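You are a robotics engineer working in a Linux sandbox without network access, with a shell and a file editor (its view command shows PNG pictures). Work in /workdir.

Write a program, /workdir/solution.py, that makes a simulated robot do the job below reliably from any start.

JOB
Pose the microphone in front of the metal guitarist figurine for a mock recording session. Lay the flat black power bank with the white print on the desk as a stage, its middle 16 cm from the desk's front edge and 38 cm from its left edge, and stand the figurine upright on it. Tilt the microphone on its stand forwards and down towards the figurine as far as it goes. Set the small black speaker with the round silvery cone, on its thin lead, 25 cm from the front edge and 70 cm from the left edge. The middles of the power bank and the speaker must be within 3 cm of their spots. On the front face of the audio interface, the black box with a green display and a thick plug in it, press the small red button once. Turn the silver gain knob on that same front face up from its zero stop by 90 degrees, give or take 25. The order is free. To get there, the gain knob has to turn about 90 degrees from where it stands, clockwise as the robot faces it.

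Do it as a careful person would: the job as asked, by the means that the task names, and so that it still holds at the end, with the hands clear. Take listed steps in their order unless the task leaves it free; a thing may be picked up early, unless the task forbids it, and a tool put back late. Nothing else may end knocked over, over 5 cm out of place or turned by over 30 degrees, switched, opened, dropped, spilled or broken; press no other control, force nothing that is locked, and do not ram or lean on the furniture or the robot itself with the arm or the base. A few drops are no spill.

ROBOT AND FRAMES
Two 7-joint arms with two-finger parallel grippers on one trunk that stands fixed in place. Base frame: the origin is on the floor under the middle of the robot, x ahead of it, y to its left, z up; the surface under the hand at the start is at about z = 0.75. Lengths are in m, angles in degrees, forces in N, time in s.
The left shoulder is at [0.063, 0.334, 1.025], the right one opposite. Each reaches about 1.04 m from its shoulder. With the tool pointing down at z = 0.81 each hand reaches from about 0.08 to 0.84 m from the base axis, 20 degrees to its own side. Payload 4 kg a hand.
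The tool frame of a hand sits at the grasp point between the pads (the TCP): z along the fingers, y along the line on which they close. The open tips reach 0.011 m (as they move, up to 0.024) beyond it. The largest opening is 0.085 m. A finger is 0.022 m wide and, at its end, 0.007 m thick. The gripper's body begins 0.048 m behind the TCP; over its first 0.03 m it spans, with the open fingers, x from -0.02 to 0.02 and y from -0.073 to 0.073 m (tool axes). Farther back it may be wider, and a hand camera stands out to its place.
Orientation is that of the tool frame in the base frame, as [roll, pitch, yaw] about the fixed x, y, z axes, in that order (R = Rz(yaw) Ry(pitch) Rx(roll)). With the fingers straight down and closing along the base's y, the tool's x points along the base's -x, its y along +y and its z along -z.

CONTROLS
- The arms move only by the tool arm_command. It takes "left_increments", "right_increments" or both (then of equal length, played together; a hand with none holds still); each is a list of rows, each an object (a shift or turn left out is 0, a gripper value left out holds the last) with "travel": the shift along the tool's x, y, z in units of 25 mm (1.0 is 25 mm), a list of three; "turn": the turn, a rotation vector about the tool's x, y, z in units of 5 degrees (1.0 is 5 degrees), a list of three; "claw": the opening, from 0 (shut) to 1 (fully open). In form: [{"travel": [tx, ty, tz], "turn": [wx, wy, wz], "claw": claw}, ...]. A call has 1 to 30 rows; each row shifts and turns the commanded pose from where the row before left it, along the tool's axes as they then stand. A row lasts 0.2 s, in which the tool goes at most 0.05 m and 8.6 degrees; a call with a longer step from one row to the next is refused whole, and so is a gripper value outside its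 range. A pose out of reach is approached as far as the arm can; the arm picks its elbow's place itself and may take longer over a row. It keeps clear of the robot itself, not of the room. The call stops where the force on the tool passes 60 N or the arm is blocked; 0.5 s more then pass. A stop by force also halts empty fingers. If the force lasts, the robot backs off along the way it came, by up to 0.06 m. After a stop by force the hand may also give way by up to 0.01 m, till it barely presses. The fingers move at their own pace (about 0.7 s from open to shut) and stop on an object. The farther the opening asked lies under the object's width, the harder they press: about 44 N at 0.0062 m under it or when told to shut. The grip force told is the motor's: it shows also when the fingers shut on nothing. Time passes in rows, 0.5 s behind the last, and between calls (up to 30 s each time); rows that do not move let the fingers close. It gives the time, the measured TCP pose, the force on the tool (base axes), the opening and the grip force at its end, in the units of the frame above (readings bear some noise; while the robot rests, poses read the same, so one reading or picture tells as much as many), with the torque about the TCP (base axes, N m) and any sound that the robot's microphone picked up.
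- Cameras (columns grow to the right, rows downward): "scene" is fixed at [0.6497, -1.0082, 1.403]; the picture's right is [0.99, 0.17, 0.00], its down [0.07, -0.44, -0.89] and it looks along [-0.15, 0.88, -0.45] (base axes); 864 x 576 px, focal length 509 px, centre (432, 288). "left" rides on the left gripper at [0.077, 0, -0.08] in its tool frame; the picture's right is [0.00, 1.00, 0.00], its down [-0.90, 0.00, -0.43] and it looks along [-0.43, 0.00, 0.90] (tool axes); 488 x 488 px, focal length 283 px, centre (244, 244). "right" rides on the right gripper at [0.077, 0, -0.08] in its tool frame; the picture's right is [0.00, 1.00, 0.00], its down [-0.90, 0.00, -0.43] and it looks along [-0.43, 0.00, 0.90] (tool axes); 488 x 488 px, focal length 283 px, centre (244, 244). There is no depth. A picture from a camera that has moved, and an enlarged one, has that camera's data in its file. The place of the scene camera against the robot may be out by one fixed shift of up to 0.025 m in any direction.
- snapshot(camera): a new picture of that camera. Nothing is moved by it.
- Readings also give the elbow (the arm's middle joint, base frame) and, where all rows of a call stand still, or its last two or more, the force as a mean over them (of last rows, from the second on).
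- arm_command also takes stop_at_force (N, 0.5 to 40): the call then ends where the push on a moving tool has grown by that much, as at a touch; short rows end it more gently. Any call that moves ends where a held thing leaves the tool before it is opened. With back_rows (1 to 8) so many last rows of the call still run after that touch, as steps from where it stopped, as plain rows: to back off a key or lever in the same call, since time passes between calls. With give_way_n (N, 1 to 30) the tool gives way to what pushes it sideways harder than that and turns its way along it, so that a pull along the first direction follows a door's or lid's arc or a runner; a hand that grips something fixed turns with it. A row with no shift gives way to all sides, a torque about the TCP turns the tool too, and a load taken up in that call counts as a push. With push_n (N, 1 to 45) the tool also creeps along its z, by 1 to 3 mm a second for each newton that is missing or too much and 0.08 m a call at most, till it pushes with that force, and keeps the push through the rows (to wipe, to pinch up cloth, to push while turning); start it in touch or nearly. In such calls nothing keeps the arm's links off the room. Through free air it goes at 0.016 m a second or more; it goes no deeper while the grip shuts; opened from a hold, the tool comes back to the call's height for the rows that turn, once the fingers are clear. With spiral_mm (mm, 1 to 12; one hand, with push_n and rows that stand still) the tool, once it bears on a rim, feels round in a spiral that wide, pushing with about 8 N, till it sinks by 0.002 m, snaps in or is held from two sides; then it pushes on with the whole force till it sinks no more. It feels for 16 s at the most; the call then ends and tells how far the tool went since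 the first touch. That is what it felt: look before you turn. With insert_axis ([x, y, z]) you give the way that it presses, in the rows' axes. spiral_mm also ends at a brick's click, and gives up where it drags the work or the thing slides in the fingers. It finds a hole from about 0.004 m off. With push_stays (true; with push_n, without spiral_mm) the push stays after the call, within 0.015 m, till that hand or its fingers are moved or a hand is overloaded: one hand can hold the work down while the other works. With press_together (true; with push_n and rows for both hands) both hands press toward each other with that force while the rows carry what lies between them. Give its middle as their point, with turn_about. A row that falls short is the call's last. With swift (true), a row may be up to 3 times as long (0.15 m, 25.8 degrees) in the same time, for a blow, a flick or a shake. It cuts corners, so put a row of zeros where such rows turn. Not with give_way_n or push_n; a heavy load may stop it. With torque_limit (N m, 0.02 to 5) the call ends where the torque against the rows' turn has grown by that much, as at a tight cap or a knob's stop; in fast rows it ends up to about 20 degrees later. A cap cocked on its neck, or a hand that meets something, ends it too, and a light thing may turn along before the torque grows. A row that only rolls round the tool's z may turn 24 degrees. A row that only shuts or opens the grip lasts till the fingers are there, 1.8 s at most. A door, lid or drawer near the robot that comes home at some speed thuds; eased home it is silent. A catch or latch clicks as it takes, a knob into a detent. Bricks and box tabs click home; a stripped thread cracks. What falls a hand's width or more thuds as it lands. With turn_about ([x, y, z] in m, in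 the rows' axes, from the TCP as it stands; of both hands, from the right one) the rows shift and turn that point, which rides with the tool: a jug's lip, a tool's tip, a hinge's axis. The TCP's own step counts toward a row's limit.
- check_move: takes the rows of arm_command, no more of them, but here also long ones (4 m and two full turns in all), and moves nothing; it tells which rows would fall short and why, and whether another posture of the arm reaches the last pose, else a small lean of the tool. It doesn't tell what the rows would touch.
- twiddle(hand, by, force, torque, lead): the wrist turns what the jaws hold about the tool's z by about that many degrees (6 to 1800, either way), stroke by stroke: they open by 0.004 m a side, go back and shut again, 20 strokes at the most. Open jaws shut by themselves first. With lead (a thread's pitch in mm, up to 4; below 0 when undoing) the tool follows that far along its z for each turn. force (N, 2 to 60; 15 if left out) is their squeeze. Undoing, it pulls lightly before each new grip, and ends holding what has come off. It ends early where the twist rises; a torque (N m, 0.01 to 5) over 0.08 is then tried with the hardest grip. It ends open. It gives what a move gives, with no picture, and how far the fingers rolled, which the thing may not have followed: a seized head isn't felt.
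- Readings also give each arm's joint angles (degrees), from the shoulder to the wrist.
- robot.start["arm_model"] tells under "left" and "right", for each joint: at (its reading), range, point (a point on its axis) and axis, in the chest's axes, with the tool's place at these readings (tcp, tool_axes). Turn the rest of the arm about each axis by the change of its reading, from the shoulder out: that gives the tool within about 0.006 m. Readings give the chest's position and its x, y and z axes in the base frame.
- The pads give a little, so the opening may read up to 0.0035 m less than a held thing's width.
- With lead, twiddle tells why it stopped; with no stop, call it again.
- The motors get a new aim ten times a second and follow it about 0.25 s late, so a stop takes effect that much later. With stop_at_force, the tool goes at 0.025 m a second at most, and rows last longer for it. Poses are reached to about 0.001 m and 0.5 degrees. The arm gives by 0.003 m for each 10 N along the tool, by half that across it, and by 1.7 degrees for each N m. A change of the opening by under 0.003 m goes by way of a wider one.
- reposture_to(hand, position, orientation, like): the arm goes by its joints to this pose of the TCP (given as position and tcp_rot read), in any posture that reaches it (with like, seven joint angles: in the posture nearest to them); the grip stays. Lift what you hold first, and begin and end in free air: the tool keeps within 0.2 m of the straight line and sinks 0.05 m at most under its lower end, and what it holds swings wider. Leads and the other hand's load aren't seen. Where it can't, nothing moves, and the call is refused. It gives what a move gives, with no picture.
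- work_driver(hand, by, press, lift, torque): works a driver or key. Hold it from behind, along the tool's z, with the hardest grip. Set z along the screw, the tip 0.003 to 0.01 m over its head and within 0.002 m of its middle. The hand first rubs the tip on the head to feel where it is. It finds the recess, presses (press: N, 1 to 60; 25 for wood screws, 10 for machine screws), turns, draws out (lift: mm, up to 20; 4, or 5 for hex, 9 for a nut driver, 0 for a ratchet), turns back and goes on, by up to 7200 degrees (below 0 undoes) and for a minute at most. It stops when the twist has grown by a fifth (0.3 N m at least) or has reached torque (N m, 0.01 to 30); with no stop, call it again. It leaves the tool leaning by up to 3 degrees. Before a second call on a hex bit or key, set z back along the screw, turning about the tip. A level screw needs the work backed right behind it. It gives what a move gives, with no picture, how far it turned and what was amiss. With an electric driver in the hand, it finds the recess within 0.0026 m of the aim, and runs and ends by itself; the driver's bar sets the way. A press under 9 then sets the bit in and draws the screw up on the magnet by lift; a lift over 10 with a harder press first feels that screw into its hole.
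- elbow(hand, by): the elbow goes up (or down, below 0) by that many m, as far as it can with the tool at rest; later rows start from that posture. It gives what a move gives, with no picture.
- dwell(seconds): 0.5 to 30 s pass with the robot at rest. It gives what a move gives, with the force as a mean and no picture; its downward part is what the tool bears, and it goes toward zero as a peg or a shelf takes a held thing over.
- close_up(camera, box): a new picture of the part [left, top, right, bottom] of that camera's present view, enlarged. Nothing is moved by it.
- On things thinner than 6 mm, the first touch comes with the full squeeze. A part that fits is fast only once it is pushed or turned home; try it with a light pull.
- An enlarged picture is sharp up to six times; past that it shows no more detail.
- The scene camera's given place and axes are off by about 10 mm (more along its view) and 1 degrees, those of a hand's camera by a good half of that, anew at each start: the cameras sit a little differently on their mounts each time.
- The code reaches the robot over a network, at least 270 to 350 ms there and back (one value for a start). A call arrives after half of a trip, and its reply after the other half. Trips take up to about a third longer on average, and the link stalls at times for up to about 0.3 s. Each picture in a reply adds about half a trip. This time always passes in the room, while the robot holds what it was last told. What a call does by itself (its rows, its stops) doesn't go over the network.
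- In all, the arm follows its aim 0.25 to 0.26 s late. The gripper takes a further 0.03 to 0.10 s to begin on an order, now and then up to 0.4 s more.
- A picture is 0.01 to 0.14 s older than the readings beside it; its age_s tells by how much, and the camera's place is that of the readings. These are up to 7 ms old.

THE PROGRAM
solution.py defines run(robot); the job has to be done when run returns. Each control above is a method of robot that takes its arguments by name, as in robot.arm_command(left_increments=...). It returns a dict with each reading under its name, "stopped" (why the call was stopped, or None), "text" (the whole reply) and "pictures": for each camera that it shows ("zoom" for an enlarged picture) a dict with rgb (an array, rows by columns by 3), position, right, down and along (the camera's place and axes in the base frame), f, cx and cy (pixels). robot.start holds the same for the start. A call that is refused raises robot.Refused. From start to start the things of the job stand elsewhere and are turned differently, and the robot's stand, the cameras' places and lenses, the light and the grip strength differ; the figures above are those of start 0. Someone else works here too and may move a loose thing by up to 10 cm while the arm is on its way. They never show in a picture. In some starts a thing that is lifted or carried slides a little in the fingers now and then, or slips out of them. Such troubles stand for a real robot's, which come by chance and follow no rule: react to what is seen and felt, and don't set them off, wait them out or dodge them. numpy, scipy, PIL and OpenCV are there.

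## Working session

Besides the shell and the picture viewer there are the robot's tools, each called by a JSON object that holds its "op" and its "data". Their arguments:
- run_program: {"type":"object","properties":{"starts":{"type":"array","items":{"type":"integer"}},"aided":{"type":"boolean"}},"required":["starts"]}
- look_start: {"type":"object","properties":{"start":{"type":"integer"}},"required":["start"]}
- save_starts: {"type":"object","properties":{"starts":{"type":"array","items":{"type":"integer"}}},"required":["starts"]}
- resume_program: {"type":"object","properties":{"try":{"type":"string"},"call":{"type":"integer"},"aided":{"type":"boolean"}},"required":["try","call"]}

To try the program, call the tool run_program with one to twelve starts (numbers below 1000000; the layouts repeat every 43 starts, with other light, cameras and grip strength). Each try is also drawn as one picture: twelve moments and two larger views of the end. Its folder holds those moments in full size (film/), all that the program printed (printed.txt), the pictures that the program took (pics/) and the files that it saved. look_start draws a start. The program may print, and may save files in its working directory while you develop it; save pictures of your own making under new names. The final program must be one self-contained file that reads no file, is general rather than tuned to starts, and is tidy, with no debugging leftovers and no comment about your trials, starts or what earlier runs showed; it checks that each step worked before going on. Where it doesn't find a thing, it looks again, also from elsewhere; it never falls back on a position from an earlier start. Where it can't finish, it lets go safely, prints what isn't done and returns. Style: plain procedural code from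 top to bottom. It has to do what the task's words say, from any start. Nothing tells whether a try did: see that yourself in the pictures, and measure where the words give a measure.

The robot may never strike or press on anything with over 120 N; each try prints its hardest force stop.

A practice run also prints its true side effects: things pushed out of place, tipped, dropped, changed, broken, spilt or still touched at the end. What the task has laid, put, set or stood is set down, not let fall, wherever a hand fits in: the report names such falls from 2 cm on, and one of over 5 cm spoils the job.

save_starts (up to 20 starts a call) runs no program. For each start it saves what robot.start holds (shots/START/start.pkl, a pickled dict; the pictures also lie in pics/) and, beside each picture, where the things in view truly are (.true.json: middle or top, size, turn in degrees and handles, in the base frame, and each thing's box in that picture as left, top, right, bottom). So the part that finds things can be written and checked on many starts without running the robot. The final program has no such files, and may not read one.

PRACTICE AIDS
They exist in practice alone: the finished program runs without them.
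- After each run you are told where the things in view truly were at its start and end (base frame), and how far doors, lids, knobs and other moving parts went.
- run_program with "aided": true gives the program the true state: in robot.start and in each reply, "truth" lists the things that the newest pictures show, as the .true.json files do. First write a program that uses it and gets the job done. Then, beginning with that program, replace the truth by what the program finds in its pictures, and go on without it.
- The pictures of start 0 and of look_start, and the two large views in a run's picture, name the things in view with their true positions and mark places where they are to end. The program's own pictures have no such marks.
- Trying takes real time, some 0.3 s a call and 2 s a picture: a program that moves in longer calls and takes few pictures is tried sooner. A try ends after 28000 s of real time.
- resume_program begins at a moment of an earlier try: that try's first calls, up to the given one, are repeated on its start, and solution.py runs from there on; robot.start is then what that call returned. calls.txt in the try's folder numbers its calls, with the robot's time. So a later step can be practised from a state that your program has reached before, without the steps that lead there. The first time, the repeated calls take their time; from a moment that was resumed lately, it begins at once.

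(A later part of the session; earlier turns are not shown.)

```bash
cd /workdir/runs/007_start4; cat printed.txt | sed -e 's/  */ /g' | awk 'NR<32{sub(/ mi .* s\[[^]]*\] [^ ]* [^ ]*/,"");print;next} NR<75{sub(/p\[.*mi [^ ]*/,""); if(NR>40) sub(/s\[[^]]*\] [^ ]* [^ ]*/,""); print}' | cut -c1-230
```

```text
3.1 l [0.3808 0.2999 1.1686] [ 0.8 -0.1 -1.4] F [-0.4, 0.2, -0.2] w 0.0851 q [ 9 1 4 83 0 96 85] p[0.434, 0.112, 0.76] -90.0 0 g[0.391, -0.044, 0.839] -63.0 0 
6.8 r [ 0.3792 -0.2997 1.1689] [-0.8 0.3 -1.1] F [-0.1, 0.5, -0.4] w 0.0851 q [15 1 10 83 0 96 85] p[0.434, 0.112, 0.76] -90.0 0 g[0.391, -0.044, 0.839] -63.0 0 
10.8 l [0.3621 0.091 1.1512] [2.1 1. 1.2] F [-0.3, 0.9, -0.8] w 0.0851 q [ 20 -2 -32 94 19 73 -55] p[0.434, 0.112, 0.76] -90.0 0 g[0.391, -0.044, 0.839] -63.0 0 
13.7 l [0.3613 0.3486 1.1717] [ 1.3 -1.4 1.7] F [0.0, -0.3, -0.3] w 0.0851 q [ 12 -20 10 104 4 71 -2] p[0.434, 0.112, 0.76] -90.0 0 g[0.391, -0.044, 0.839] -63.0 0 
17.7 r [ 0.3589 -0.0904 1.1501] [-1.1 -0.4 0.1] F [0.0, 0.3, -0.3] w 0.0851 q [ 26 -2 -26 95 20 73 -56] p[0.434, 0.112, 0.76] -90.0 0 g[0.391, -0.044, 0.839] -63.0 0 
20.9 r [ 0.359 -0.419 1.1675] [-1. 1. -2.5] F [0.0, -0.7, -0.4] w 0.0851 q [ 19 -22 28 104 6 71 8] p[0.434, 0.112, 0.76] -90.0 0 g[0.391, -0.044, 0.839] -63.0 0 
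24.5 l [0.4309 0.1092 0.9996] [-3.1 -2.8 -0.4] F [0.7, -0.3, 0.3] w 0.0851 q [ 27 19 -4 92 2 69 -32] p[0.434, 0.112, 0.76] -90.0 0 g[0.391, -0.044, 0.839] -63.0 0 
26.1 claw 0.085 0.0851 0.1 [-0.2, 0.6, -0.2] p[0.434, 0.112, 0.76] -90.0 0 g[0.391, -0.044, 0.839] -63.0 0 
28.6 l [0.4315 0.1116 0.8211] [-2.5 -0.4 0.1] F [-0.5, -0.1, 0.3] w 0.0851 q [ 28 34 -3 107 3 39 -33] p[0.434, 0.112, 0.76] -90.0 0 g[0.391, -0.044, 0.839] -63.0 0 
31.9 l [0.4328 0.1115 0.7706] [-1.2 -0.5 -0.4] F [0.2, -0.3, 1.0] w 0.0851 q [ 28 40 -3 109 3 31 -33] p[0.434, 0.112, 0.76] -90.0 0 g[0.391, -0.044, 0.839] -63.0 0 
34.4 claw 0 0.0658 26.6 [-1.1, 1.2, 0.7] p[0.434, 0.111, 0.76] -90.0 0 g[0.391, -0.044, 0.839] -63.0 0 
35.8 l [0.4342 0.1119 0.7897] [ 0.2 -0.1 -1.3] F [0.4, 0.1, -1.7] w 0.0658 q [ 28 38 -3 108 3 34 -33] p[0.435, 0.112, 0.779] -90.0 0 g[0.391, -0.044, 0.839] -63.0 0 
39.9 l [0.4708 0.2379 0.7901] [ 0.8 -2.1 -0.9] F [0.6, 0.3, -2.0] w 0.0658 q [ -7 40 -28 110 30 38 49] p[0.471, 0.237, 0.779] -180.0 0 g[0.391, -0.044, 0.839] -63.0 0 
43.6 l [0.469 0.2394 0.7712] [-1. -0.6 5.2] F [-0.6, 0.7, -2.1] w 0.0658 q [ -6 42 -26 111 32 35 48] p[0.469, 0.238, 0.76] -180.0 0 g[0.391, -0.044, 0.839] -63.0 0 stopped in row 12 (left hand): the force on the tool changed by as
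44.9 claw 0.085 0.0852 0.2 [0.6, 0.6, 0.0] p[0.469, 0.238, 0.76] -180.0 0 g[0.391, -0.044, 0.839] -63.0 0 
46.5 l [0.4682 0.2399 0.8411] [-0.8 0.5 -0.1] F [-0.6, 0.1, -1.2] w 0.0852 q [-10 35 -32 108 26 45 53] p[0.469, 0.238, 0.76] -180.0 0 g[0.391, -0.044, 0.839] -63.0 0 
49.0 l [0.4673 0.238 1.0506] [-1.7 -1.4 0.6] F [0.3, 0.3, -0.6] w 0.0852 q [-16 20 -40 87 13 78 65] p[0.469, 0.238, 0.76] -180.0 0 g[0.391, -0.044, 0.839] -63.0 0 
50.1 claw 0.085 0.0852 0.1 [0.3, -0.1, -0.9] p[0.469, 0.238, 0.76] -180.0 0 g[0.391, -0.044, 0.839] -63.0 0 
54.6 l [ 0.3865 -0.0358 0.9995] [-1.8 -0.7 -0.5] F [-0.2, 0.2, -0.5] w 0.0852 q [ 28 30 -34 80 17 75 -24] p[0.469, 0.238, 0.76] -180.0 0 g[0.391, -0.044, 0.839] -63.0 0 
56.4 claw 0.07 0.0704 0.1 [-1.1, -0.3, 0.3] p[0.469, 0.238, 0.76] -180.0 0 g[0.391, -0.044, 0.839] -63.0 0 
57.7 l [ 0.3882 -0.0347 0.9656] [-0.1 0.4 -0.4] F [-0.3, -0.4, 0.3] w 0.0704 q [ 28 32 -33 83 18 70 -24] p[0.469, 0.238, 0.76] -180.0 0 g[0.391, -0.044, 0.839] -63.0 0 
61.0 l [ 0.3872 -0.0343 0.9161] [-1.1 0.8 0.1] F [-0.3, -0.1, -0.2] w 0.0704 q [ 29 35 -31 88 20 62 -26] p[0.469, 0.238, 0.76] -180.0 0 g[0.391, -0.044, 0.839] -63.0 0 
63.2 claw 0 0.0275 26.8 [0.2, -1.1, 1.0] p[0.469, 0.238, 0.76] -180.0 0 g[0.391, -0.044, 0.839] -63.0 0 
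65.0 l [ 0.3872 -0.0351 0.9566] [-1.1 -0. 0.6] F [-1.0, 0.4, -3.3] w 0.0275 q [ 28 33 -32 84 18 68 -24] p[0.469, 0.238, 0.76] -180.0 0 g[0.391, -0.045, 0.879] -62.0 0 
70.0 l [0.4684 0.2402 0.9572] [-0.6 2.2 1.2] F [0.5, -0.8, -3.3] w 0.0275 q [ 13 20 1 99 0 61 -102] p[0.469, 0.238, 0.76] -180.0 0 g[0.474, 0.249, 0.879] 66.0 0 
73.9 l [0.4691 0.2378 0.9366] [ 0.1 -0.2 5.6] F [-0.1, -0.1, -2.1] w 0.0275 q [ 13 22 1 101 0 57 -102] p[0.469, 0.238, 0.76] -180.0 0 g[0.474, 0.247, 0.859] 66.0 0 stopped in row 13 (left hand): the force on the tool changed by as
75.4 claw 0.07 0.0702 0.1 [-0.5, -0.5, -0.3] p[0.469, 0.238, 0.76] -180.0 0 g[0.475, 0.246, 0.859] 66.0 0 
77.0 l [0.4668 0.2381 1.0083] [-2.3 0.3 1.7] F [-0.7, 0.6, 0.3] w 0.0702 q [ 14 17 1 94 0 69 -102] p[0.469, 0.238, 0.76] -180.0 0 g[0.475, 0.246, 0.859] 66.0 0 
78.8 l [0.4678 0.2393 1.0496] [-1.3 1.5 -0.4] F [0.2, 0.6, -0.8] w 0.0702 q [ 14 15 2 88 0 77 -102] p[0.469, 0.238, 0.76] -180.0 0 g[0.475, 0.246, 0.859] 66.0 0 
80.1 claw 0.085 0.0849 0.0 [0.1, 0.4, -0.1] p[0.469, 0.238, 0.76] -180.0 0 g[0.475, 0.246, 0.859] 66.0 0 
83.3 l [0.3585 0.3504 1.1699] [-1.5 0.4 -0.1] F [0.3, -0.1, 0.5] w 0.0849 q [ 16 -22 13 105 6 71 -4] p[0.469, 0.238, 0.76] -180.0 0 g[0.475, 0.246, 0.859] 66.0 0 
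87.5 r [ 0.6539 -0.2021 0.9991] [-1.1 -0.1 -0.9] F [0.2, -0.1, -0.3] w 0.0851 q [ 27 47 40 50 -28 90 -77]  ga 0.0 s[0.655, -0.202, 0.758] 100.0 0 
89.4 claw 0.055 0.055 0.0 [-0.6, 0.0, 0.2]  ga 0.0 s[0.655, -0.202, 0.758] 100.0 0 
91.6 r [ 0.6528 -0.2002 0.8246] [-2.2 1.8 -2.4] F [0.4, -0.2, 0.4] w 0.055 q [ 29 56 38 68 -33 67 -72]  ga 0.0 s[0.655, -0.202, 0.758] 100.0 0 
95.0 r [ 0.6539 -0.2016 0.7759] [-1.1 0.4 -1.1] F [0.3, -0.5, 0.7] w 0.055 q [ 29 59 36 69 -34 62 -70]  ga 0.0 s[0.655, -0.202, 0.758] 100.0 0 
96.9 claw 0 0.0312 27.0 [0.1, -0.2, 1.1]  ga 0.0 s[0.654, -0.202, 0.758] 99.0 1 
98.4 r [ 0.6538 -0.2015 0.7955] [-1.2 0.5 -1.5] F [0.3, -0.4, 0.4] w 0.0312 q [ 29 58 36 69 -34 64 -71]  ga 0.0 s[0.654, -0.203, 0.777] 99.0 1 
100.8 r [ 0.5581 -0.0792 0.7954] [-1.9 0.8 -1.6] F [0.7, -0.4, 0.3] w 0.0312 q [ 47 52 37 82 -35 57 -81]  ga 0.0 s[0.558, -0.08, 0.777] 99.0 1 
104.6 r [ 0.5595 -0.0784 0.7762] [-0.5 1.6 4.2] F [-0.4, 0.3, 1.2] w 0.0312 q [ 46 54 36 82 -36 56 -81]  ga 0.0 s[0.56, -0.079, 0.758] 99.0 1 stopped in row 12 (right hand): the force on the tool changed by as much as was asked; t
105.9 claw 0.055 0.0552 0.0 [-0.3, 0.0, -0.6]  ga 0.0 s[0.56, -0.079, 0.758] 100.0 0 
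107.5 r [ 0.5584 -0.0791 0.8478] [-1.1 -0.7 1.6] F [-0.4, -0.3, 0.2] w 0.0552 q [ 47 48 39 80 -32 63 -84]  ga 0.0  
110.2 r [ 0.5578 -0.0787 1.0511] [-1.7 -0.3 1.1] F [-0.1, -0.1, 0.8] w 0.0548 q [ 46 39 43 57 -25 92 -91]  ga 0.0  
111.7 claw 0.085 0.0848 0.1 [0.1, -0.3, -1.1]  ga 0.0  
114.7 r [ 0.5186 -0.1798 1.051 ] [-1.4 0.2 1. ] F [-0.7, -0.4, 0.3] w 0.0848 q [ 72 3 45 118 34 27 -53]  ga 0.0  
118.2 r [ 0.8127 -0.0757 0.875 ] [ 0. -1.9 1. ] F [-0.7, 0.4, 0.5] w 0.0848 q [ 42 56 30 78 12 5 -45]  ph -0.0 ga 0.0  
120.5 claw 0.024 0.0238 0.1 [0.4, -1.2, -0.3]  ph -0.0 ga 0.0  
122.1 r [ 0.8769 -0.064 0.7934] [-1.6 -0.9 0.7] F [0.5, -0.6, -0.5] w 0.0238 q [ 26 66 10 61 18 8 -33]  ph -0.0 ga 0.0  
124.3 r [ 0.9029 -0.0608 0.785 ] [-1.1 -2.8 0.3] F [0.0, 0.5, 1.1] w 0.0238 q [ 27 71 13 51 18 15 -32]  ph -0.0 ga 0.0  
126.9 r [ 0.9172 -0.0562 0.7863] [-1.6 -0.6 1.6] F [-0.2, 0.0, 1.1] w 0.0238 q [ 26 74 11 45 18 18 -30]  ph -0.0 ga 0.0  
128.2 claw 0.012 0.0148 7.7 [-0.3, 1.2, -0.4]  ph -0.0 ga -0.0  
130.4 r [ 0.9175 -0.0613 0.7858] [-2.2 -0.3 2.1] F [-2.3, -1.3, -0.1] w 0.0148 q [ 3 76 -28 50 14 9 -13]  ph -0.0 ga 27.6  
131.6 claw 0.022 0.0218 0.0 [0.5, -0.8, 0.3]  ph -0.0 ga 27.5  
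134.4 r [ 0.9173 -0.0561 0.7858] [-1.5 -0.5 1.1] F [-0.1, -0.6, -1.3] w 0.0218 q [ 26 74 12 45 17 18 -30]  ph -0.0 ga 27.5  
135.6 claw 0.012 0.0147 7.6 [0.7, 2.3, 0.1]  ph -0.0 ga 27.5  
138.4 r [ 0.9175 -0.0621 0.7864] [-2.2 -1.1 2.7] F [0.0, -1.0, 0.1] w 0.0147 q [ 3 76 -28 50 13 9 -12]  ph -0.0 ga 57.8  
140.3 claw 0.022 0.0217 0.0 [0.1, -0.4, 0.0]  ph -0.0 ga 55.0  
142.4 r [ 0.9185 -0.0564 0.7881] [-0.3 -0.8 3.4] F [-0.3, -0.3, 0.4] w 0.0217 q [ 26 73 12 45 15 18 -28]  ph -0.0 ga 55.0  
143.8 claw 0.012 0.0149 8.7 [-0.6, 1.1, 0.5]  ph -0.0 ga 54.0  
145.9 r [ 0.9186 -0.0621 0.7862] [-1.1 -1.1 2.5] F [-0.6, 0.3, 0.4] w 0.0149 q [ 3 76 -28 50 11 9 -10]  ph -0.0 ga 80.0  
147.1 claw 0.022 0.0216 0.0 [0.4, 0.2, -0.6]  ph -0.0 ga 79.9  
149.3 r [ 0.9176 -0.0545 0.7868] [-1.2 1.1 2.1] F [0.2, -0.5, 1.7] w 0.0216 q [ 26 74 13 45 14 18 -28]  ph -0.0 ga 79.9  
151.2 r [ 0.8769 -0.0624 0.7968] [-1.6 0.7 4.1] F [0.2, -0.4, -0.2] w 0.0216 q [ 26 66 12 61 13 7 -29]  ph -0.0 ga 79.9  
153.7 claw 0 0.0 21.7 [0.0, 0.5, -0.1]  ph -0.0 ga 79.9  
155.6 r [ 0.9137 -0.0792 0.7863] [-2.4 0.1 3.6] F [-1.5, -0.6, -1.5] w 0.0 q [ 21 71 7 51 14 12 -25]  ph -0.0 ga 79.9  
159.2 r [ 0.9221 -0.0774 0.7855] [-5.9 0. 2.8] F [-2.7, -1.4, 1.2] w 0.0 q [ 21 72 6 48 14 14 -24]  ph 0.0016 ga 79.9  stopped in row 14 (right hand): the force on the tool changed by as much as was asked; the commanded pose now l
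161.0 r [ 0.8822 -0.0842 0.7925] [ 0.7 -1.1 -0.2] F [-0.1, 0.9, 0.2] w 0.0 q [ 23 66 9 62 13 7 -26]  ph -0.0 ga 79.9  
163.8 r [ 0.7422 -0.0838 1.027 ] [-1.4 1.2 3. ] F [-0.4, 0.5, -0.3] w 0.0 q [ 31 38 11 66 10 45 -30]  ph -0.0 ga 79.9  
165.5 claw 0.085 0.0854 0.0 [-0.4, 1.0, 0.3]  ph -0.0 ga 79.9  
169.9 r [ 0.3675 -0.4227 1.1717] [ 7.5 -2.7 1.7] F [0.2, -0.3, -0.5] w 0.0854 q [ 12 -19 24 102 2 71 13]  ph -0.0 ga 79.9  
172.0 l [0.5603 0.3329 1.2707] [0.3 2.9 0.7] F [0.2, 0.8, 0.7] w 0.0849 q [ 40 -11 49 96 -25 45 42]  ph -0.0 ga 79.9  
175.9 l [0.56 0.0503 1.269 ] [ 0. 0.3 -1. ] F [-0.4, 0.1, 0.5] w 0.0849 q [ 41 17 -19 71 59 78 -78]  ph -0.0 ga 79.9  
179.6 l [0.7794 0.2218 1.2275] [-0.7 0.8 2.3] F [-0.5, 0.5, 0.2] w 0.0849 q [ 16 36 -6 38 30 72 -128]  ph -0.0 ga 79.9  
182.1 l [0.8383 0.2375 1.1611] [ 0.1 -1.8 2.1] F [-0.2, -0.2, 0.8] w 0.0849 q [ 13 43 -6 36 29 65 -127]  ph -0.0 ga 79.9  
185.7 l [0.7928 0.2269 1.148 ] [ 3.1 2.8 16.3] F [13.7, 2.5, 12.8] w 0.0858 q [ 19 31 0 67 42 44 -148]  ph -0.0 ga 79.9  
```

View /workdir/runs/007_start4/film.png

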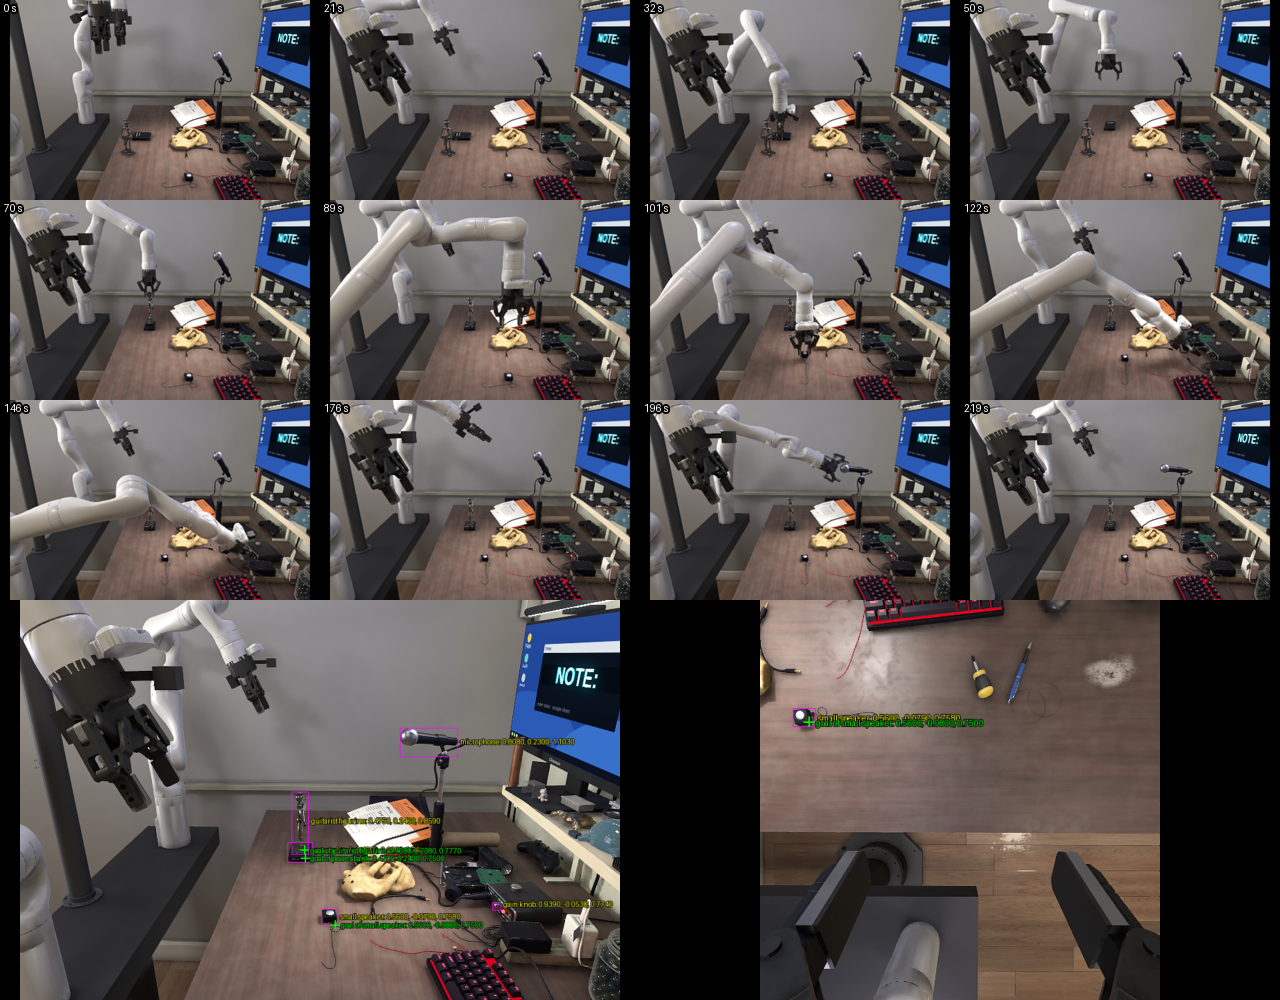

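{"op": "run_program", "data": {"starts": [0,1,2,3,5,6,7,8,9,11,15,18], "aided": true}}

```text
start 0: the program ran to its end; ended at 218 s after 124 calls; force stops 0; side effects: none; picture: runs/008_start0/film.png
truly, at the start (base frame, m): power bank middle [0.405, -0.089, 0.76], turned -90.0 degrees; desk front strip top [0.405, -0.35, 0.75], turned -90.0 degrees; guitarist figurine middle [0.363, -0.19, 0.839], turned 5.0 degrees; microphone middle [0.806, 0.145, 1.135], turned to -20.0 degrees (shut -25.0, open 25.0); gain knob middle [0.891, -0.153, 0.774], turned to 0.0 degrees (shut 0.0, open 270.0); small speaker middle [0.639, -0.478, 0.758], turned -139.0 degrees
truly, at the end (base frame, m): power bank middle [0.421, 0.138, 0.76], turned -180.0 degrees; desk front strip top [0.405, -0.35, 0.75], turned -90.0 degrees; guitarist figurine middle [0.427, 0.147, 0.859], turned 66.0 degrees; microphone middle [0.758, 0.13, 1.103], turned to 25.0 degrees (shut -25.0, open 25.0); phantom power button middle [0.899, -0.175, 0.774], slid to -0.0 (shut 0.0, open 0.003); gain knob middle [0.891, -0.154, 0.774], turned to 89.8 degrees (shut 0.0, open 270.0); small speaker middle [0.51, -0.18, 0.758], turned -140.0 degrees
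truly, parts that move: microphone turns from -25 (shut) to 25 (open) degrees: -20 at the start, -20 to 25 on the way, 25 at the end; gain knob turns from 0 (shut) to 270 (open) degrees: 0 at the start, 0 to 89.9 on the way, 89.8 at the end; mute button slides from 0 (shut) to 3 (open) mm: -0 at the start, -0 to -0 on the way, -0 at the end; microphone pole slides from 0 (shut) to 60 (open) mm: -0 at the start, -0 to -0 on the way, -0 at the end; left control key slides from 0 (shut) to 4 (open) mm: -0 at the start, -0 to -0 on the way, -0 at the end; system key slides from 0 (shut) to 4 (open) mm: -0 at the start, -0 to -0 on the way, -0 at the end; left shift key slides from 0 (shut) to 4 (open) mm: -0 at the start, -0 to -0 on the way, -0 at the end; left alt key slides from 0 (shut) to 4 (open) mm: -0 at the start, -0 to -0 on the way, -0 at the end
90   43   26 -176] p[0.421, 0.138, 0.76] -180.0 0 g[0.427, 0.147, 0.859] 66.0 0 mi 24.4 ph -0.0 ga 89.8 s[0.51, -0.18, 0.758] -140.0 0  
195.9 l [0.7087 0.1164 1.0911] [ 2.9  3.  20.7] F [4.2, 1.7, 28.4] w 0.0858 q [  69   37   52   91   43   24 -177] p[0.421, 0.138, 0.76] -180.0 0 g[0.427, 0.147, 0.859] 66.0 0 mi 25.0 ph -0.0 ga 89.8 s[0.51, -0.18, 0.758] -140.0 0  
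196.9 l [0.7091 0.1163 1.0908] [ 4.2  3.2 24.6] F [4.9, 1.3, 33.8] w 0.0858 q [  70   38   54   91   42   23 -177] p[0.421, 0.138, 0.76] -180.0 0 g[0.427, 0.147, 0.859] 66.0 0 mi 25.0 ph -0.0 ga 89.8 s[0.51, -0.18, 0.758] -140.0 0  
199.6 l [0.6463 0.0968 1.1552] [-0.8  1.9  1.1] F [0.1, -0.5, 0.1] w 0.0851 q [  75   27   52   85   30   42 -158] p[0.421, 0.138, 0.76] -180.0 0 g[0.427, 0.147, 0.859] 66.0 0 mi 25.0 ph -0.0 ga 89.8 s[0.51, -0.18, 0.758] -140.0 0  
203.4 l [0.5637 0.2505 1.2153] [ 43.7 -79.5 -34.7] F [-0.3, -0.2, -0.1] w 0.0851 q [ 89 -23  55 111  63  38 -84] p[0.421, 0.138, 0.76] -180.0 0 g[0.427, 0.147, 0.859] 66.0 0 mi 25.0 ph -0.0 ga 89.8 s[0.51, -0.18, 0.758] -140.0 0 stopped in row 12 (left hand): the arm was blocked (upper arm on something outside); the commanded pose is now the measured one ['the left upper arm leant on something, up to 26 N', 'stops so far: 1']
206.3 l [0.3635 0.09   1.1513] [3.5 0.  1.3] F [0.7, -0.5, 0.2] w 0.0851 q [106  -6  47  96  26  75 -63] p[0.421, 0.138, 0.76] -180.0 0 g[0.427, 0.147, 0.859] 66.0 0 mi 25.0 ph -0.0 ga 89.8 s[0.51, -0.18, 0.758] -140.0 0  ['the left upper arm leant on something, up to 28 N', 'stops so far: 1']
209.4 l [0.3599 0.2099 1.1593] [-1.000e-01 -1.401e+02 -1.070e+01] F [-0.3, 0.3, 0.4] w 0.0851 q [ 94 -22  35 104  35  82 -62] p[0.421, 0.138, 0.76] -180.0 0 g[0.427, 0.147, 0.859] 66.0 0 mi 25.0 ph -0.0 ga 89.8 s[0.51, -0.18, 0.758] -140.0 0 stopped in row 5 (left hand): the arm was blocked (upper arm on something outside); the commanded pose is now the measured one ['the left upper arm leant on something, up to 47 N', 'stops so far: 2']
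213.4 r [ 0.3588 -0.0892  1.1558] [-1.2  0.8  5.8] F [0.3, -0.5, -1.4] w 0.0851 q [  9  -3 -43  94  18  73 -54] p[0.421, 0.138, 0.76] -180.0 0 g[0.427, 0.147, 0.859] 66.0 0 mi 25.0 ph -0.0 ga 89.8 s[0.51, -0.18, 0.758] -140.0 0  ['stops so far: 2']
217.4 r [ 0.3597 -0.4177  1.1719] [-0.3  2.3  1.9] F [0.8, -0.2, 0.0] w 0.0851 q [  4 -19  19 103  -1  71  16] p[0.421, 0.138, 0.76] -180.0 0 g[0.427, 0.147, 0.859] 66.0 0 mi 25.0 ph -0.0 ga 89.8 s[0.51, -0.18, 0.758] -140.0 0  ['stops so far: 2']

start 1: the program ran to its end; ended at 251 s after 153 calls; force stops 0; side effects: none; picture: runs/008_start1/film.png
truly, at the start (base frame, m): power bank middle [0.411, -0.012, 0.76], turned -90.0 degrees; desk front strip top [0.405, -0.3, 0.75], turned -90.0 degrees; guitarist figurine middle [0.452, -0.163, 0.839], turned -147.0 degrees; microphone middle [0.806, 0.195, 1.135], turned to -20.0 degrees (shut -25.0, open 25.0); gain knob middle [0.891, -0.103, 0.774], turned to 0.0 degrees (shut 0.0, open 270.0); small speaker middle [0.622, -0.339, 0.758], turned 106.0 degrees
truly, at the end (base frame, m): power bank middle [0.42, 0.189, 0.76], turned 180.0 degrees; desk front strip top [0.405, -0.3, 0.75], turned -90.0 degrees; guitarist figurine middle [0.423, 0.194, 0.859], turned 64.0 degrees; microphone middle [0.758, 0.18, 1.103], turned to 25.0 degrees (shut -25.0, open 25.0); phantom power button middle [0.898, -0.123, 0.774], slid to -0.0 (shut 0.0, open 0.003); gain knob middle [0.89, -0.102, 0.774], turned to 88.1 degrees (shut 0.0, open 270.0); small speaker middle [0.51, -0.13, 0.758], turned 106.0 degrees
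truly, parts that move: microphone turns from -25 (shut) to 25 (open) degrees: -20 at the start, -20 to 25 on the way, 25 at the end; gain knob turns from 0 (shut) to 270 (open) degrees: 0 at the start, 0 to 88.2 on the way, 88.1 at the end; mute button slides from 0 (shut) to 3 (open) mm: -0 at the start, -0 to -0 on the way, -0 at the end; head thumb screw turns from 0 (shut) to 180 (open) degrees: 0 at the start, 0 to 0 on the way, 0 at the end; left control key slides from 0 (shut) to 4 (open) mm: -0 at the start, -0 to -0 on the way, -0 at the end; system key slides from 0 (shut) to 4 (open) mm: -0 at the start, -0 to -0 on the way, -0 at the end; left shift key slides from 0 (shut) to 4 (open) mm: -0 at the start, -0 to -0 on the way, -0 at the end; left alt key slides from 0 (shut) to 4 (open) mm: -0 at the start, -0 to -0 on the way, -0 at the end
033 0.1627 1.1045] [-4.6 -1.4 25.8] F [-3.3, 0.4, 27.6] w 0.0858 q [-107  -69  -73   94  -80   42  -77] p[0.42, 0.189, 0.76] 180.0 0 g[0.423, 0.194, 0.859] 64.0 0 mi 20.4 ph -0.0 ga 88.1 s[0.51, -0.13, 0.758] 106.0 0  
227.4 l [0.7021 0.1622 1.1014] [-4.7 -1.5 26.8] F [-5.1, -0.7, 26.8] w 0.0858 q [-106  -70  -73   94  -81   42  -77] p[0.42, 0.189, 0.76] 180.0 0 g[0.423, 0.194, 0.859] 64.0 0 mi 22.1 ph -0.0 ga 88.1 s[0.51, -0.13, 0.758] 106.0 0  
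228.4 l [0.7002 0.1613 1.0966] [-5.6 -2.1 26.2] F [-5.9, -0.5, 27.3] w 0.0858 q [-106  -71  -73   96  -82   40  -76] p[0.42, 0.189, 0.76] 180.0 0 g[0.423, 0.194, 0.859] 64.0 0 mi 24.6 ph -0.0 ga 88.1 s[0.51, -0.13, 0.758] 106.0 0  
229.4 l [0.7004 0.1615 1.0955] [-4.5 -1.6 29.3] F [-2.3, 0.3, 32.7] w 0.0858 q [-105  -71  -74   96  -84   39  -75] p[0.42, 0.189, 0.76] 180.0 0 g[0.423, 0.194, 0.859] 64.0 0 mi 25.0 ph -0.0 ga 88.1 s[0.51, -0.13, 0.758] 106.0 0  
230.4 l [0.7009 0.1617 1.095 ] [-3.3 -1.2 33. ] F [-1.7, -1.3, 36.1] w 0.0858 q [-105  -72  -74   97  -84   38  -75] p[0.42, 0.189, 0.76] 180.0 0 g[0.423, 0.194, 0.859] 64.0 0 mi 25.0 ph -0.0 ga 88.1 s[0.51, -0.13, 0.758] 106.0 0  
233.0 l [0.6429 0.1439 1.1565] [-4.2 -1.   2.4] F [-0.6, -0.4, -0.1] w 0.0854 q [-102  -63  -64   89  -67   57  -84] p[0.42, 0.189, 0.76] 180.0 0 g[0.423, 0.194, 0.859] 64.0 0 mi 25.0 ph -0.0 ga 88.1 s[0.51, -0.13, 0.758] 106.0 0  
237.2 l [0.518  0.3294 1.25  ] [-2.  -0.6  0. ] F [-0.1, -0.2, -0.1] w 0.0854 q [-44  -9 -19  97 -43  58  57] p[0.42, 0.189, 0.76] 180.0 0 g[0.423, 0.194, 0.859] 64.0 0 mi 25.0 ph -0.0 ga 88.1 s[0.51, -0.13, 0.758] 106.0 0  
240.0 l [0.3558 0.0934 1.15  ] [-4.2  3.4  0. ] F [0.6, 1.3, 0.4] w 0.0854 q [-58 -37 -59  95 -30  78  -4] p[0.42, 0.189, 0.76] 180.0 0 g[0.423, 0.194, 0.859] 64.0 0 mi 25.0 ph -0.0 ga 88.1 s[0.51, -0.13, 0.758] 106.0 0  
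242.6 l [0.3563 0.3482 1.1703] [-3.7 -1.8  0.3] F [-0.3, 0.4, 0.5] w 0.0854 q [-47 -23 -20 104 -20  75  28] p[0.42, 0.189, 0.76] 180.0 0 g[0.423, 0.194, 0.859] 64.0 0 mi 25.0 ph -0.0 ga 88.1 s[0.51, -0.13, 0.758] 106.0 0  
246.4 r [ 0.3586 -0.0951  1.1481] [-1.4 -5.1 -1.9] F [0.6, 0.3, -0.1] w 0.0851 q [ 14  -4 -37  96  18  71 -55] p[0.42, 0.189, 0.76] 180.0 0 g[0.423, 0.194, 0.859] 64.0 0 mi 25.0 ph -0.0 ga 88.1 s[0.51, -0.13, 0.758] 106.0 0  
250.1 r [ 0.36   -0.4219  1.1676] [ 0.  -1.9 -2.4] F [0.0, -0.5, 0.3] w 0.0851 q [ 11 -20  24 104   2  70  13] p[0.42, 0.189, 0.76] 180.0 0 g[0.423, 0.194, 0.859] 64.0 0 mi 25.0 ph -0.0 ga 88.1 s[0.51, -0.13, 0.758] 106.0 0

start 2: the program ran to its end; ended at 219 s after 125 calls; force stops 0; side effects: none; picture: runs/008_start2/film.png
truly, at the start (base frame, m): power bank middle [0.382, 0.151, 0.76], turned -90.0 degrees; desk front strip top [0.405, -0.35, 0.75], turned -90.0 degrees; guitarist figurine middle [0.418, -0.131, 0.839], turned -22.0 degrees; microphone middle [0.806, 0.145, 1.135], turned to -20.0 degrees (shut -25.0, open 25.0); gain knob middle [0.891, -0.153, 0.774], turned to 0.0 degrees (shut 0.0, open 270.0); small speaker middle [0.638, -0.435, 0.758], turned 33.0 degrees
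truly, at the end (base frame, m): power bank middle [0.419, 0.138, 0.76], turned 180.0 degrees; desk front strip top [0.405, -0.35, 0.75], turned -90.0 degrees; guitarist figurine middle [0.424, 0.146, 0.859], turned 66.0 degrees; microphone middle [0.758, 0.13, 1.103], turned to 25.0 degrees (shut -25.0, open 25.0); phantom power button middle [0.898, -0.174, 0.774], slid to -0.0 (shut 0.0, open 0.003); gain knob middle [0.89, -0.153, 0.774], turned to 89.4 degrees (shut 0.0, open 270.0); small speaker middle [0.509, -0.182, 0.758], turned 33.0 degrees
truly, parts that move: microphone turns from -25 (shut) to 25 (open) degrees: -20 at the start, -20 to 25 on the way, 25 at the end; gain knob turns from 0 (shut) to 270 (open) degrees: 0 at the start, 0 to 89.4 on the way, 89.4 at the end; mute button slides from 0 (shut) to 3 (open) mm: -0 at the start, -0 to -0 on the way, -0 at the end; microphone pole slides from 0 (shut) to 60 (open) mm: -0 at the start, -0 to -0 on the way, -0 at the end; head thumb screw turns from 0 (shut) to 180 (open) degrees: 0 at the start, 0 to 0 on the way, 0 at the end; left control key slides from 0 (shut) to 4 (open) mm: -0 at the start, -0 to -0 on the way, -0 at the end; system key slides from 0 (shut) to 4 (open) mm: -0 at the start, -0 to -0 on the way, -0 at the end; space key slides from 0 (shut) to 4 (open) mm: -0 at the start, -0 to -0 on the way, -0 at the end
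[  68   38   51   90   43   26 -177] p[0.419, 0.138, 0.76] 180.0 0 g[0.424, 0.146, 0.859] 66.0 0 mi 25.0 ph -0.0 ga 89.4 s[0.509, -0.182, 0.758] 33.0 0  
196.4 l [0.7109 0.1148 1.0901] [ 6.   1.7 23.9] F [3.8, 1.0, 31.9] w 0.0855 q [  70   39   54   91   41   24 -177] p[0.419, 0.138, 0.76] 180.0 0 g[0.424, 0.146, 0.859] 66.0 0 mi 25.0 ph -0.0 ga 89.4 s[0.509, -0.182, 0.758] 33.0 0  
197.5 l [0.7113 0.1153 1.09  ] [ 7.1  2.4 28. ] F [5.2, 1.4, 37.9] w 0.0855 q [  71   40   57   91   40   23 -177] p[0.419, 0.138, 0.76] 180.0 0 g[0.424, 0.146, 0.859] 66.0 0 mi 25.0 ph -0.0 ga 89.4 s[0.509, -0.182, 0.758] 33.0 0  
200.2 l [0.6499 0.0962 1.1539] [ 2.8  1.3 -0.2] F [0.9, -0.4, -0.2] w 0.0852 q [  75   28   52   84   30   42 -158] p[0.419, 0.138, 0.76] 180.0 0 g[0.424, 0.146, 0.859] 66.0 0 mi 25.0 ph -0.0 ga 89.4 s[0.509, -0.182, 0.758] 33.0 0  
203.8 l [0.5637 0.2499 1.2189] [ 43.7 -80.1 -31.1] F [0.4, 0.3, -0.5] w 0.0852 q [ 90 -23  54 110  63  40 -85] p[0.419, 0.138, 0.76] 180.0 0 g[0.424, 0.146, 0.859] 66.0 0 mi 25.0 ph -0.0 ga 89.4 s[0.509, -0.182, 0.758] 33.0 0 stopped in row 12 (left hand): the arm was blocked (upper arm on something outside); the commanded pose is now the measured one ['the left upper arm leant on something, up to 29 N', 'stops so far: 1']
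206.6 l [0.3588 0.0932 1.153 ] [-1.2  3.2  3. ] F [0.8, -0.9, -0.2] w 0.0852 q [106  -7  45  97  28  76 -64] p[0.419, 0.138, 0.76] 180.0 0 g[0.424, 0.146, 0.859] 66.0 0 mi 25.0 ph -0.0 ga 89.4 s[0.509, -0.182, 0.758] 33.0 0  ['the left upper arm leant on something, up to 19 N', 'stops so far: 1']
210.0 l [0.3619 0.2106 1.1618] [   1.9 -139.4   -8.2] F [0.2, 0.6, 0.3] w 0.0852 q [ 96 -23  36 104  36  82 -62] p[0.419, 0.138, 0.76] 180.0 0 g[0.424, 0.146, 0.859] 66.0 0 mi 25.0 ph -0.0 ga 89.4 s[0.509, -0.182, 0.758] 33.0 0 stopped in row 5 (left hand): the arm was blocked (upper arm on something outside); the commanded pose is now the measured one ['the left upper arm leant on something, up to 36 N', 'stops so far: 2']
213.9 r [ 0.3596 -0.0885  1.1468] [-0.4  1.5 -3.2] F [-0.1, 0.0, -0.1] w 0.0848 q [  4  -2 -48  95  19  72 -55] p[0.419, 0.138, 0.76] 180.0 0 g[0.424, 0.146, 0.859] 66.0 0 mi 25.0 ph -0.0 ga 89.4 s[0.509, -0.182, 0.758] 33.0 0  ['stops so far: 2']
217.9 r [ 0.3632 -0.4167  1.168 ] [ 3.2  3.3 -2. ] F [0.7, -0.3, -0.4] w 0.0848 q [  0 -18  17 103  -2  70  18] p[0.419, 0.138, 0.76] 180.0 0 g[0.424, 0.146, 0.859] 66.0 0 mi 25.0 ph -0.0 ga 89.4 s[0.509, -0.182, 0.758] 33.0 0  ['stops so far: 2']

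start 3: the program ran to its end; ended at 213 s after 124 calls; force stops 0; side effects: none; picture: runs/008_start3/film.png
truly, at the start (base frame, m): power bank middle [0.375, 0.061, 0.76], turned -90.0 degrees; desk front strip top [0.405, -0.3, 0.75], turned -90.0 degrees; guitarist figurine middle [0.386, -0.118, 0.839], turned -21.0 degrees; microphone middle [0.806, 0.195, 1.135], turned to -20.0 degrees (shut -25.0, open 25.0); gain knob middle [0.891, -0.103, 0.774], turned to 0.0 degrees (shut 0.0, open 270.0); small speaker middle [0.557, -0.271, 0.758], turned -7.0 degrees
truly, at the end (base frame, m): power bank middle [0.419, 0.19, 0.76], turned -180.0 degrees; desk front strip top [0.405, -0.3, 0.75], turned -90.0 degrees; guitarist figurine middle [0.426, 0.197, 0.859], turned 66.0 degrees; microphone middle [0.758, 0.18, 1.103], turned to 25.0 degrees (shut -25.0, open 25.0); phantom power button middle [0.898, -0.125, 0.774], slid to -0.0 (shut 0.0, open 0.003); gain knob middle [0.89, -0.104, 0.774], turned to 88.2 degrees (shut 0.0, open 270.0); small speaker middle [0.507, -0.128, 0.759], turned -4.0 degrees
truly, parts that move: microphone turns from -25 (shut) to 25 (open) degrees: -20 at the start, -20 to 25 on the way, 25 at the end; gain knob turns from 0 (shut) to 270 (open) degrees: 0 at the start, 0 to 88.3 on the way, 88.2 at the end; mute button slides from 0 (shut) to 3 (open) mm: -0 at the start, -0 to -0 on the way, -0 at the end; head thumb screw turns from 0 (shut) to 180 (open) degrees: 0 at the start, 0 to 0 on the way, 0 at the end; left control key slides from 0 (shut) to 4 (open) mm: -0 at the start, -0 to -0 on the way, -0 at the end; system key slides from 0 (shut) to 4 (open) mm: -0 at the start, -0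 to -0 on the way, -0 at the end; left shift key slides from 0 (shut) to 4 (open) mm: -0 at the start, -0 to -0 on the way, -0 at the end; left alt key slides from 0 (shut) to 4 (open) mm: -0 at the start, -0 to -0 on the way, -0 at the end
6 q [  66   34   53   96   47   20 -177] p[0.419, 0.19, 0.76] -180.0 0 g[0.426, 0.197, 0.859] 66.0 0 mi 24.8 ph -0.0 ga 88.2 s[0.507, -0.128, 0.759] -4.0 4  
191.6 l [0.7077 0.1663 1.0917] [ 1.9  2.9 21.3] F [5.1, 2.5, 28.1] w 0.086 q [  68   35   57   97   45   17 -177] p[0.419, 0.19, 0.76] -180.0 0 g[0.426, 0.197, 0.859] 66.0 0 mi 25.0 ph -0.0 ga 88.2 s[0.507, -0.128, 0.759] -4.0 4  
192.6 l [0.708  0.1664 1.0915] [ 3.1  3.3 25.3] F [6.3, 1.6, 32.6] w 0.086 q [  69   36   58   97   45   17 -177] p[0.419, 0.19, 0.76] -180.0 0 g[0.426, 0.197, 0.859] 66.0 0 mi 25.0 ph -0.0 ga 88.2 s[0.507, -0.128, 0.759] -4.0 4  
195.4 l [0.6449 0.1454 1.1564] [-2.2  0.5  2.3] F [-0.3, 0.5, -1.5] w 0.0848 q [  74   23   53   91   34   38 -159] p[0.419, 0.19, 0.76] -180.0 0 g[0.426, 0.197, 0.859] 66.0 0 mi 25.0 ph -0.0 ga 88.2 s[0.507, -0.128, 0.759] -4.0 4  
199.2 l [0.5544 0.2779 1.2235] [ 34.4 -52.1 -26.5] F [-0.6, 0.1, -0.3] w 0.0848 q [ 90 -31  53 110  62  44 -73] p[0.419, 0.19, 0.76] -180.0 0 g[0.426, 0.197, 0.859] 66.0 0 mi 25.0 ph -0.0 ga 88.2 s[0.507, -0.128, 0.759] -4.0 4 stopped in row 13 (left hand): the arm was blocked (upper arm on something outside); the commanded pose is now the measured one ['the left upper arm leant on something, up to 28 N', 'stops so far: 1']
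202.3 l [0.3624 0.0887 1.1505] [ 2.4 -1.3  0.5] F [0.4, -0.2, 0.7] w 0.0848 q [105  -6  46  96  26  75 -63] p[0.419, 0.19, 0.76] -180.0 0 g[0.426, 0.197, 0.859] 66.0 0 mi 25.0 ph -0.0 ga 88.2 s[0.507, -0.128, 0.759] -4.0 4  ['the left upper arm leant on something, up to 17 N', 'stops so far: 1']
205.7 l [0.3587 0.2649 1.1623] [ -1.3 -85.1  -7.7] F [-0.5, -0.8, 0.1] w 0.0848 q [ 91 -30  34 106  37  85 -58] p[0.419, 0.19, 0.76] -180.0 0 g[0.426, 0.197, 0.859] 66.0 0 mi 25.0 ph -0.0 ga 88.2 s[0.507, -0.128, 0.759] -4.0 4 stopped in row 7 (left hand): the arm was blocked (upper arm on something outside); the commanded pose is now the measured one ['the left upper arm leant on something, up to 32 N', 'stops so far: 2']
208.9 r [ 0.3589 -0.0881  1.1449] [-1.1  1.9 -5.1] F [0.6, -0.4, 0.3] w 0.0851 q [ -6  -2 -58  95  18  71 -55] p[0.419, 0.19, 0.76] -180.0 0 g[0.426, 0.197, 0.859] 66.0 0 mi 25.0 ph -0.0 ga 88.2 s[0.507, -0.128, 0.759] -4.0 4  ['stops so far: 2']
212.3 r [ 0.3601 -0.4231  1.1673] [ 0.1 -3.1 -2.7] F [0.0, -0.1, -0.7] w 0.0851 q [ -5 -18  15 104  -4  70  21] p[0.419, 0.19, 0.76] -180.0 0 g[0.426, 0.197, 0.859] 66.0 0 mi 25.0 ph -0.0 ga 88.2 s[0.507, -0.128, 0.759] -4.0 4  ['stops so far: 2']

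start 5: the program ran to its end; ended at 221 s after 125 calls; force stops 0; side effects: none; picture: runs/008_start5/film.png
truly, at the start (base frame, m): power bank middle [0.398, -0.034, 0.76], turned -90.0 degrees; desk front strip top [0.405, -0.3, 0.75], turned -90.0 degrees; guitarist figurine middle [0.404, -0.139, 0.839], turned 4.0 degrees; microphone middle [0.806, 0.195, 1.135], turned to -20.0 degrees (shut -25.0, open 25.0); gain knob middle [0.891, -0.103, 0.774], turned to 0.0 degrees (shut 0.0, open 270.0); small speaker middle [0.657, -0.205, 0.758], turned -99.0 degrees
truly, at the end (base frame, m): power bank middle [0.42, 0.189, 0.76], turned 180.0 degrees; desk front strip top [0.405, -0.3, 0.75], turned -90.0 degrees; guitarist figurine middle [0.423, 0.195, 0.859], turned 65.0 degrees; microphone middle [0.758, 0.18, 1.103], turned to 25.0 degrees (shut -25.0, open 25.0); phantom power button middle [0.898, -0.124, 0.774], slid to -0.0 (shut 0.0, open 0.003); gain knob middle [0.89, -0.103, 0.774], turned to 88.8 degrees (shut 0.0, open 270.0); small speaker middle [0.51, -0.129, 0.758], turned -99.0 degrees
truly, parts that move: microphone turns from -25 (shut) to 25 (open) degrees: -20 at the start, -20 to 25 on the way, 25 at the end; gain knob turns from 0 (shut) to 270 (open) degrees: 0 at the start, 0 to 88.9 on the way, 88.8 at the end; mute button slides from 0 (shut) to 3 (open) mm: -0 at the start, -0 to -0 on the way, -0 at the end; head thumb screw turns from 0 (shut) to 180 (open) degrees: 0 at the start, 0 to 0 on the way, 0 at the end; left control key slides from 0 (shut) to 4 (open) mm: -0 at the start, -0 to -0 on the way, -0 at the end; system key slides from 0 (shut) to 4 (open) mm: -0 at the start, -0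 to -0 on the way, -0 at the end; left shift key slides from 0 (shut) to 4 (open) mm: -0 at the start, -0 to -0 on the way, -0 at the end; caps lock key slides from 0 (shut) to 4 (open) mm: -0 at the start, -0 to -0 on the way, -0 at the end
5.0 0 mi 25.0 ph -0.0 ga 88.8 s[0.51, -0.129, 0.758] -99.0 0  
200.4 l [0.7086 0.165  1.0912] [ 3.7  1.9 25. ] F [4.9, 1.7, 30.7] w 0.0856 q [  70   37   60   97   43   16 -177] p[0.42, 0.189, 0.76] 180.0 0 g[0.423, 0.195, 0.859] 65.0 0 mi 25.0 ph -0.0 ga 88.8 s[0.51, -0.129, 0.758] -99.0 0  
201.5 l [0.709  0.1653 1.0909] [ 4.8  2.4 28.9] F [7.3, 1.5, 36.8] w 0.0856 q [  71   38   62   98   42   14 -177] p[0.42, 0.189, 0.76] 180.0 0 g[0.423, 0.195, 0.859] 65.0 0 mi 25.0 ph -0.0 ga 88.8 s[0.51, -0.129, 0.758] -99.0 0  
204.2 l [0.6461 0.1452 1.1561] [-1.   0.3  2. ] F [-0.2, 0.6, -0.4] w 0.0853 q [  75   23   54   91   34   37 -158] p[0.42, 0.189, 0.76] 180.0 0 g[0.423, 0.195, 0.859] 65.0 0 mi 25.0 ph -0.0 ga 88.8 s[0.51, -0.129, 0.758] -99.0 0  
207.9 l [0.5591 0.2726 1.2198] [ 39.1 -57.4 -30.2] F [0.7, 0.2, 0.1] w 0.0853 q [ 94 -31  54 111  68  46 -83] p[0.42, 0.189, 0.76] 180.0 0 g[0.423, 0.195, 0.859] 65.0 0 mi 25.0 ph -0.0 ga 88.8 s[0.51, -0.129, 0.758] -99.0 0 stopped in row 12 (left hand): the arm was blocked (upper arm on something outside); the commanded pose is now the measured one ['the left upper arm leant on something, up to 33 N', 'stops so far: 1']
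210.8 l [0.3586 0.0909 1.1504] [-1.4  0.9  0.4] F [-1.2, -0.8, -0.4] w 0.0853 q [111  -7  50  97  28  76 -65] p[0.42, 0.189, 0.76] 180.0 0 g[0.423, 0.195, 0.859] 65.0 0 mi 25.0 ph -0.0 ga 88.8 s[0.51, -0.129, 0.758] -99.0 0  ['the left upper arm leant on something, up to 6 N', 'stops so far: 1']
213.4 l [0.3598 0.2557 1.162 ] [ -0.2 -94.3  -8. ] F [0.3, 0.6, -0.7] w 0.0853 q [103 -32  36 106  42  90 -65] p[0.42, 0.189, 0.76] 180.0 0 g[0.423, 0.195, 0.859] 65.0 0 mi 25.0 ph -0.0 ga 88.8 s[0.51, -0.129, 0.758] -99.0 0 stopped in row 6 (left hand): the arm was blocked (upper arm on something outside); the commanded pose is now the measured one ['the left upper arm leant on something, up to 35 N', 'stops so far: 2']
216.8 r [ 0.3591 -0.0914  1.149 ] [-0.9 -1.4 -1. ] F [0.7, 0.2, -0.5] w 0.085 q [  8  -3 -44  95  18  72 -55] p[0.42, 0.189, 0.76] 180.0 0 g[0.423, 0.195, 0.859] 65.0 0 mi 25.0 ph -0.0 ga 88.8 s[0.51, -0.129, 0.758] -99.0 0  ['the left upper arm leant on something, up to 12 N', 'stops so far: 2']
220.2 r [ 0.3601 -0.42    1.1695] [ 0.1  0.  -0.5] F [0.1, 0.7, -0.6] w 0.085 q [  2 -19  19 103  -1  71  17] p[0.42, 0.189, 0.76] 180.0 0 g[0.423, 0.195, 0.859] 65.0 0 mi 25.0 ph -0.0 ga 88.8 s[0.51, -0.129, 0.758] -99.0 0  ['the left upper arm leant on something, up to 20 N', 'stops so far: 2']

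start 6: the program ran to its end; ended at 248 s after 139 calls; force stops 0; side effects: none; picture: runs/008_start6/film.png
truly, at the start (base frame, m): power bank middle [0.403, -0.016, 0.76], turned -90.0 degrees; desk front strip top [0.405, -0.3, 0.75], turned -90.0 degrees; guitarist figurine middle [0.43, -0.147, 0.839], turned -124.0 degrees; microphone middle [0.806, 0.195, 1.135], turned to -20.0 degrees (shut -25.0, open 25.0); phantom power button middle [0.899, -0.124, 0.774], slid to -0.0 (shut 0.0, open 0.003); gain knob middle [0.891, -0.103, 0.774], turned to 0.0 degrees (shut 0.0, open 270.0); small speaker middle [0.68, -0.197, 0.758], turned 145.0 degrees
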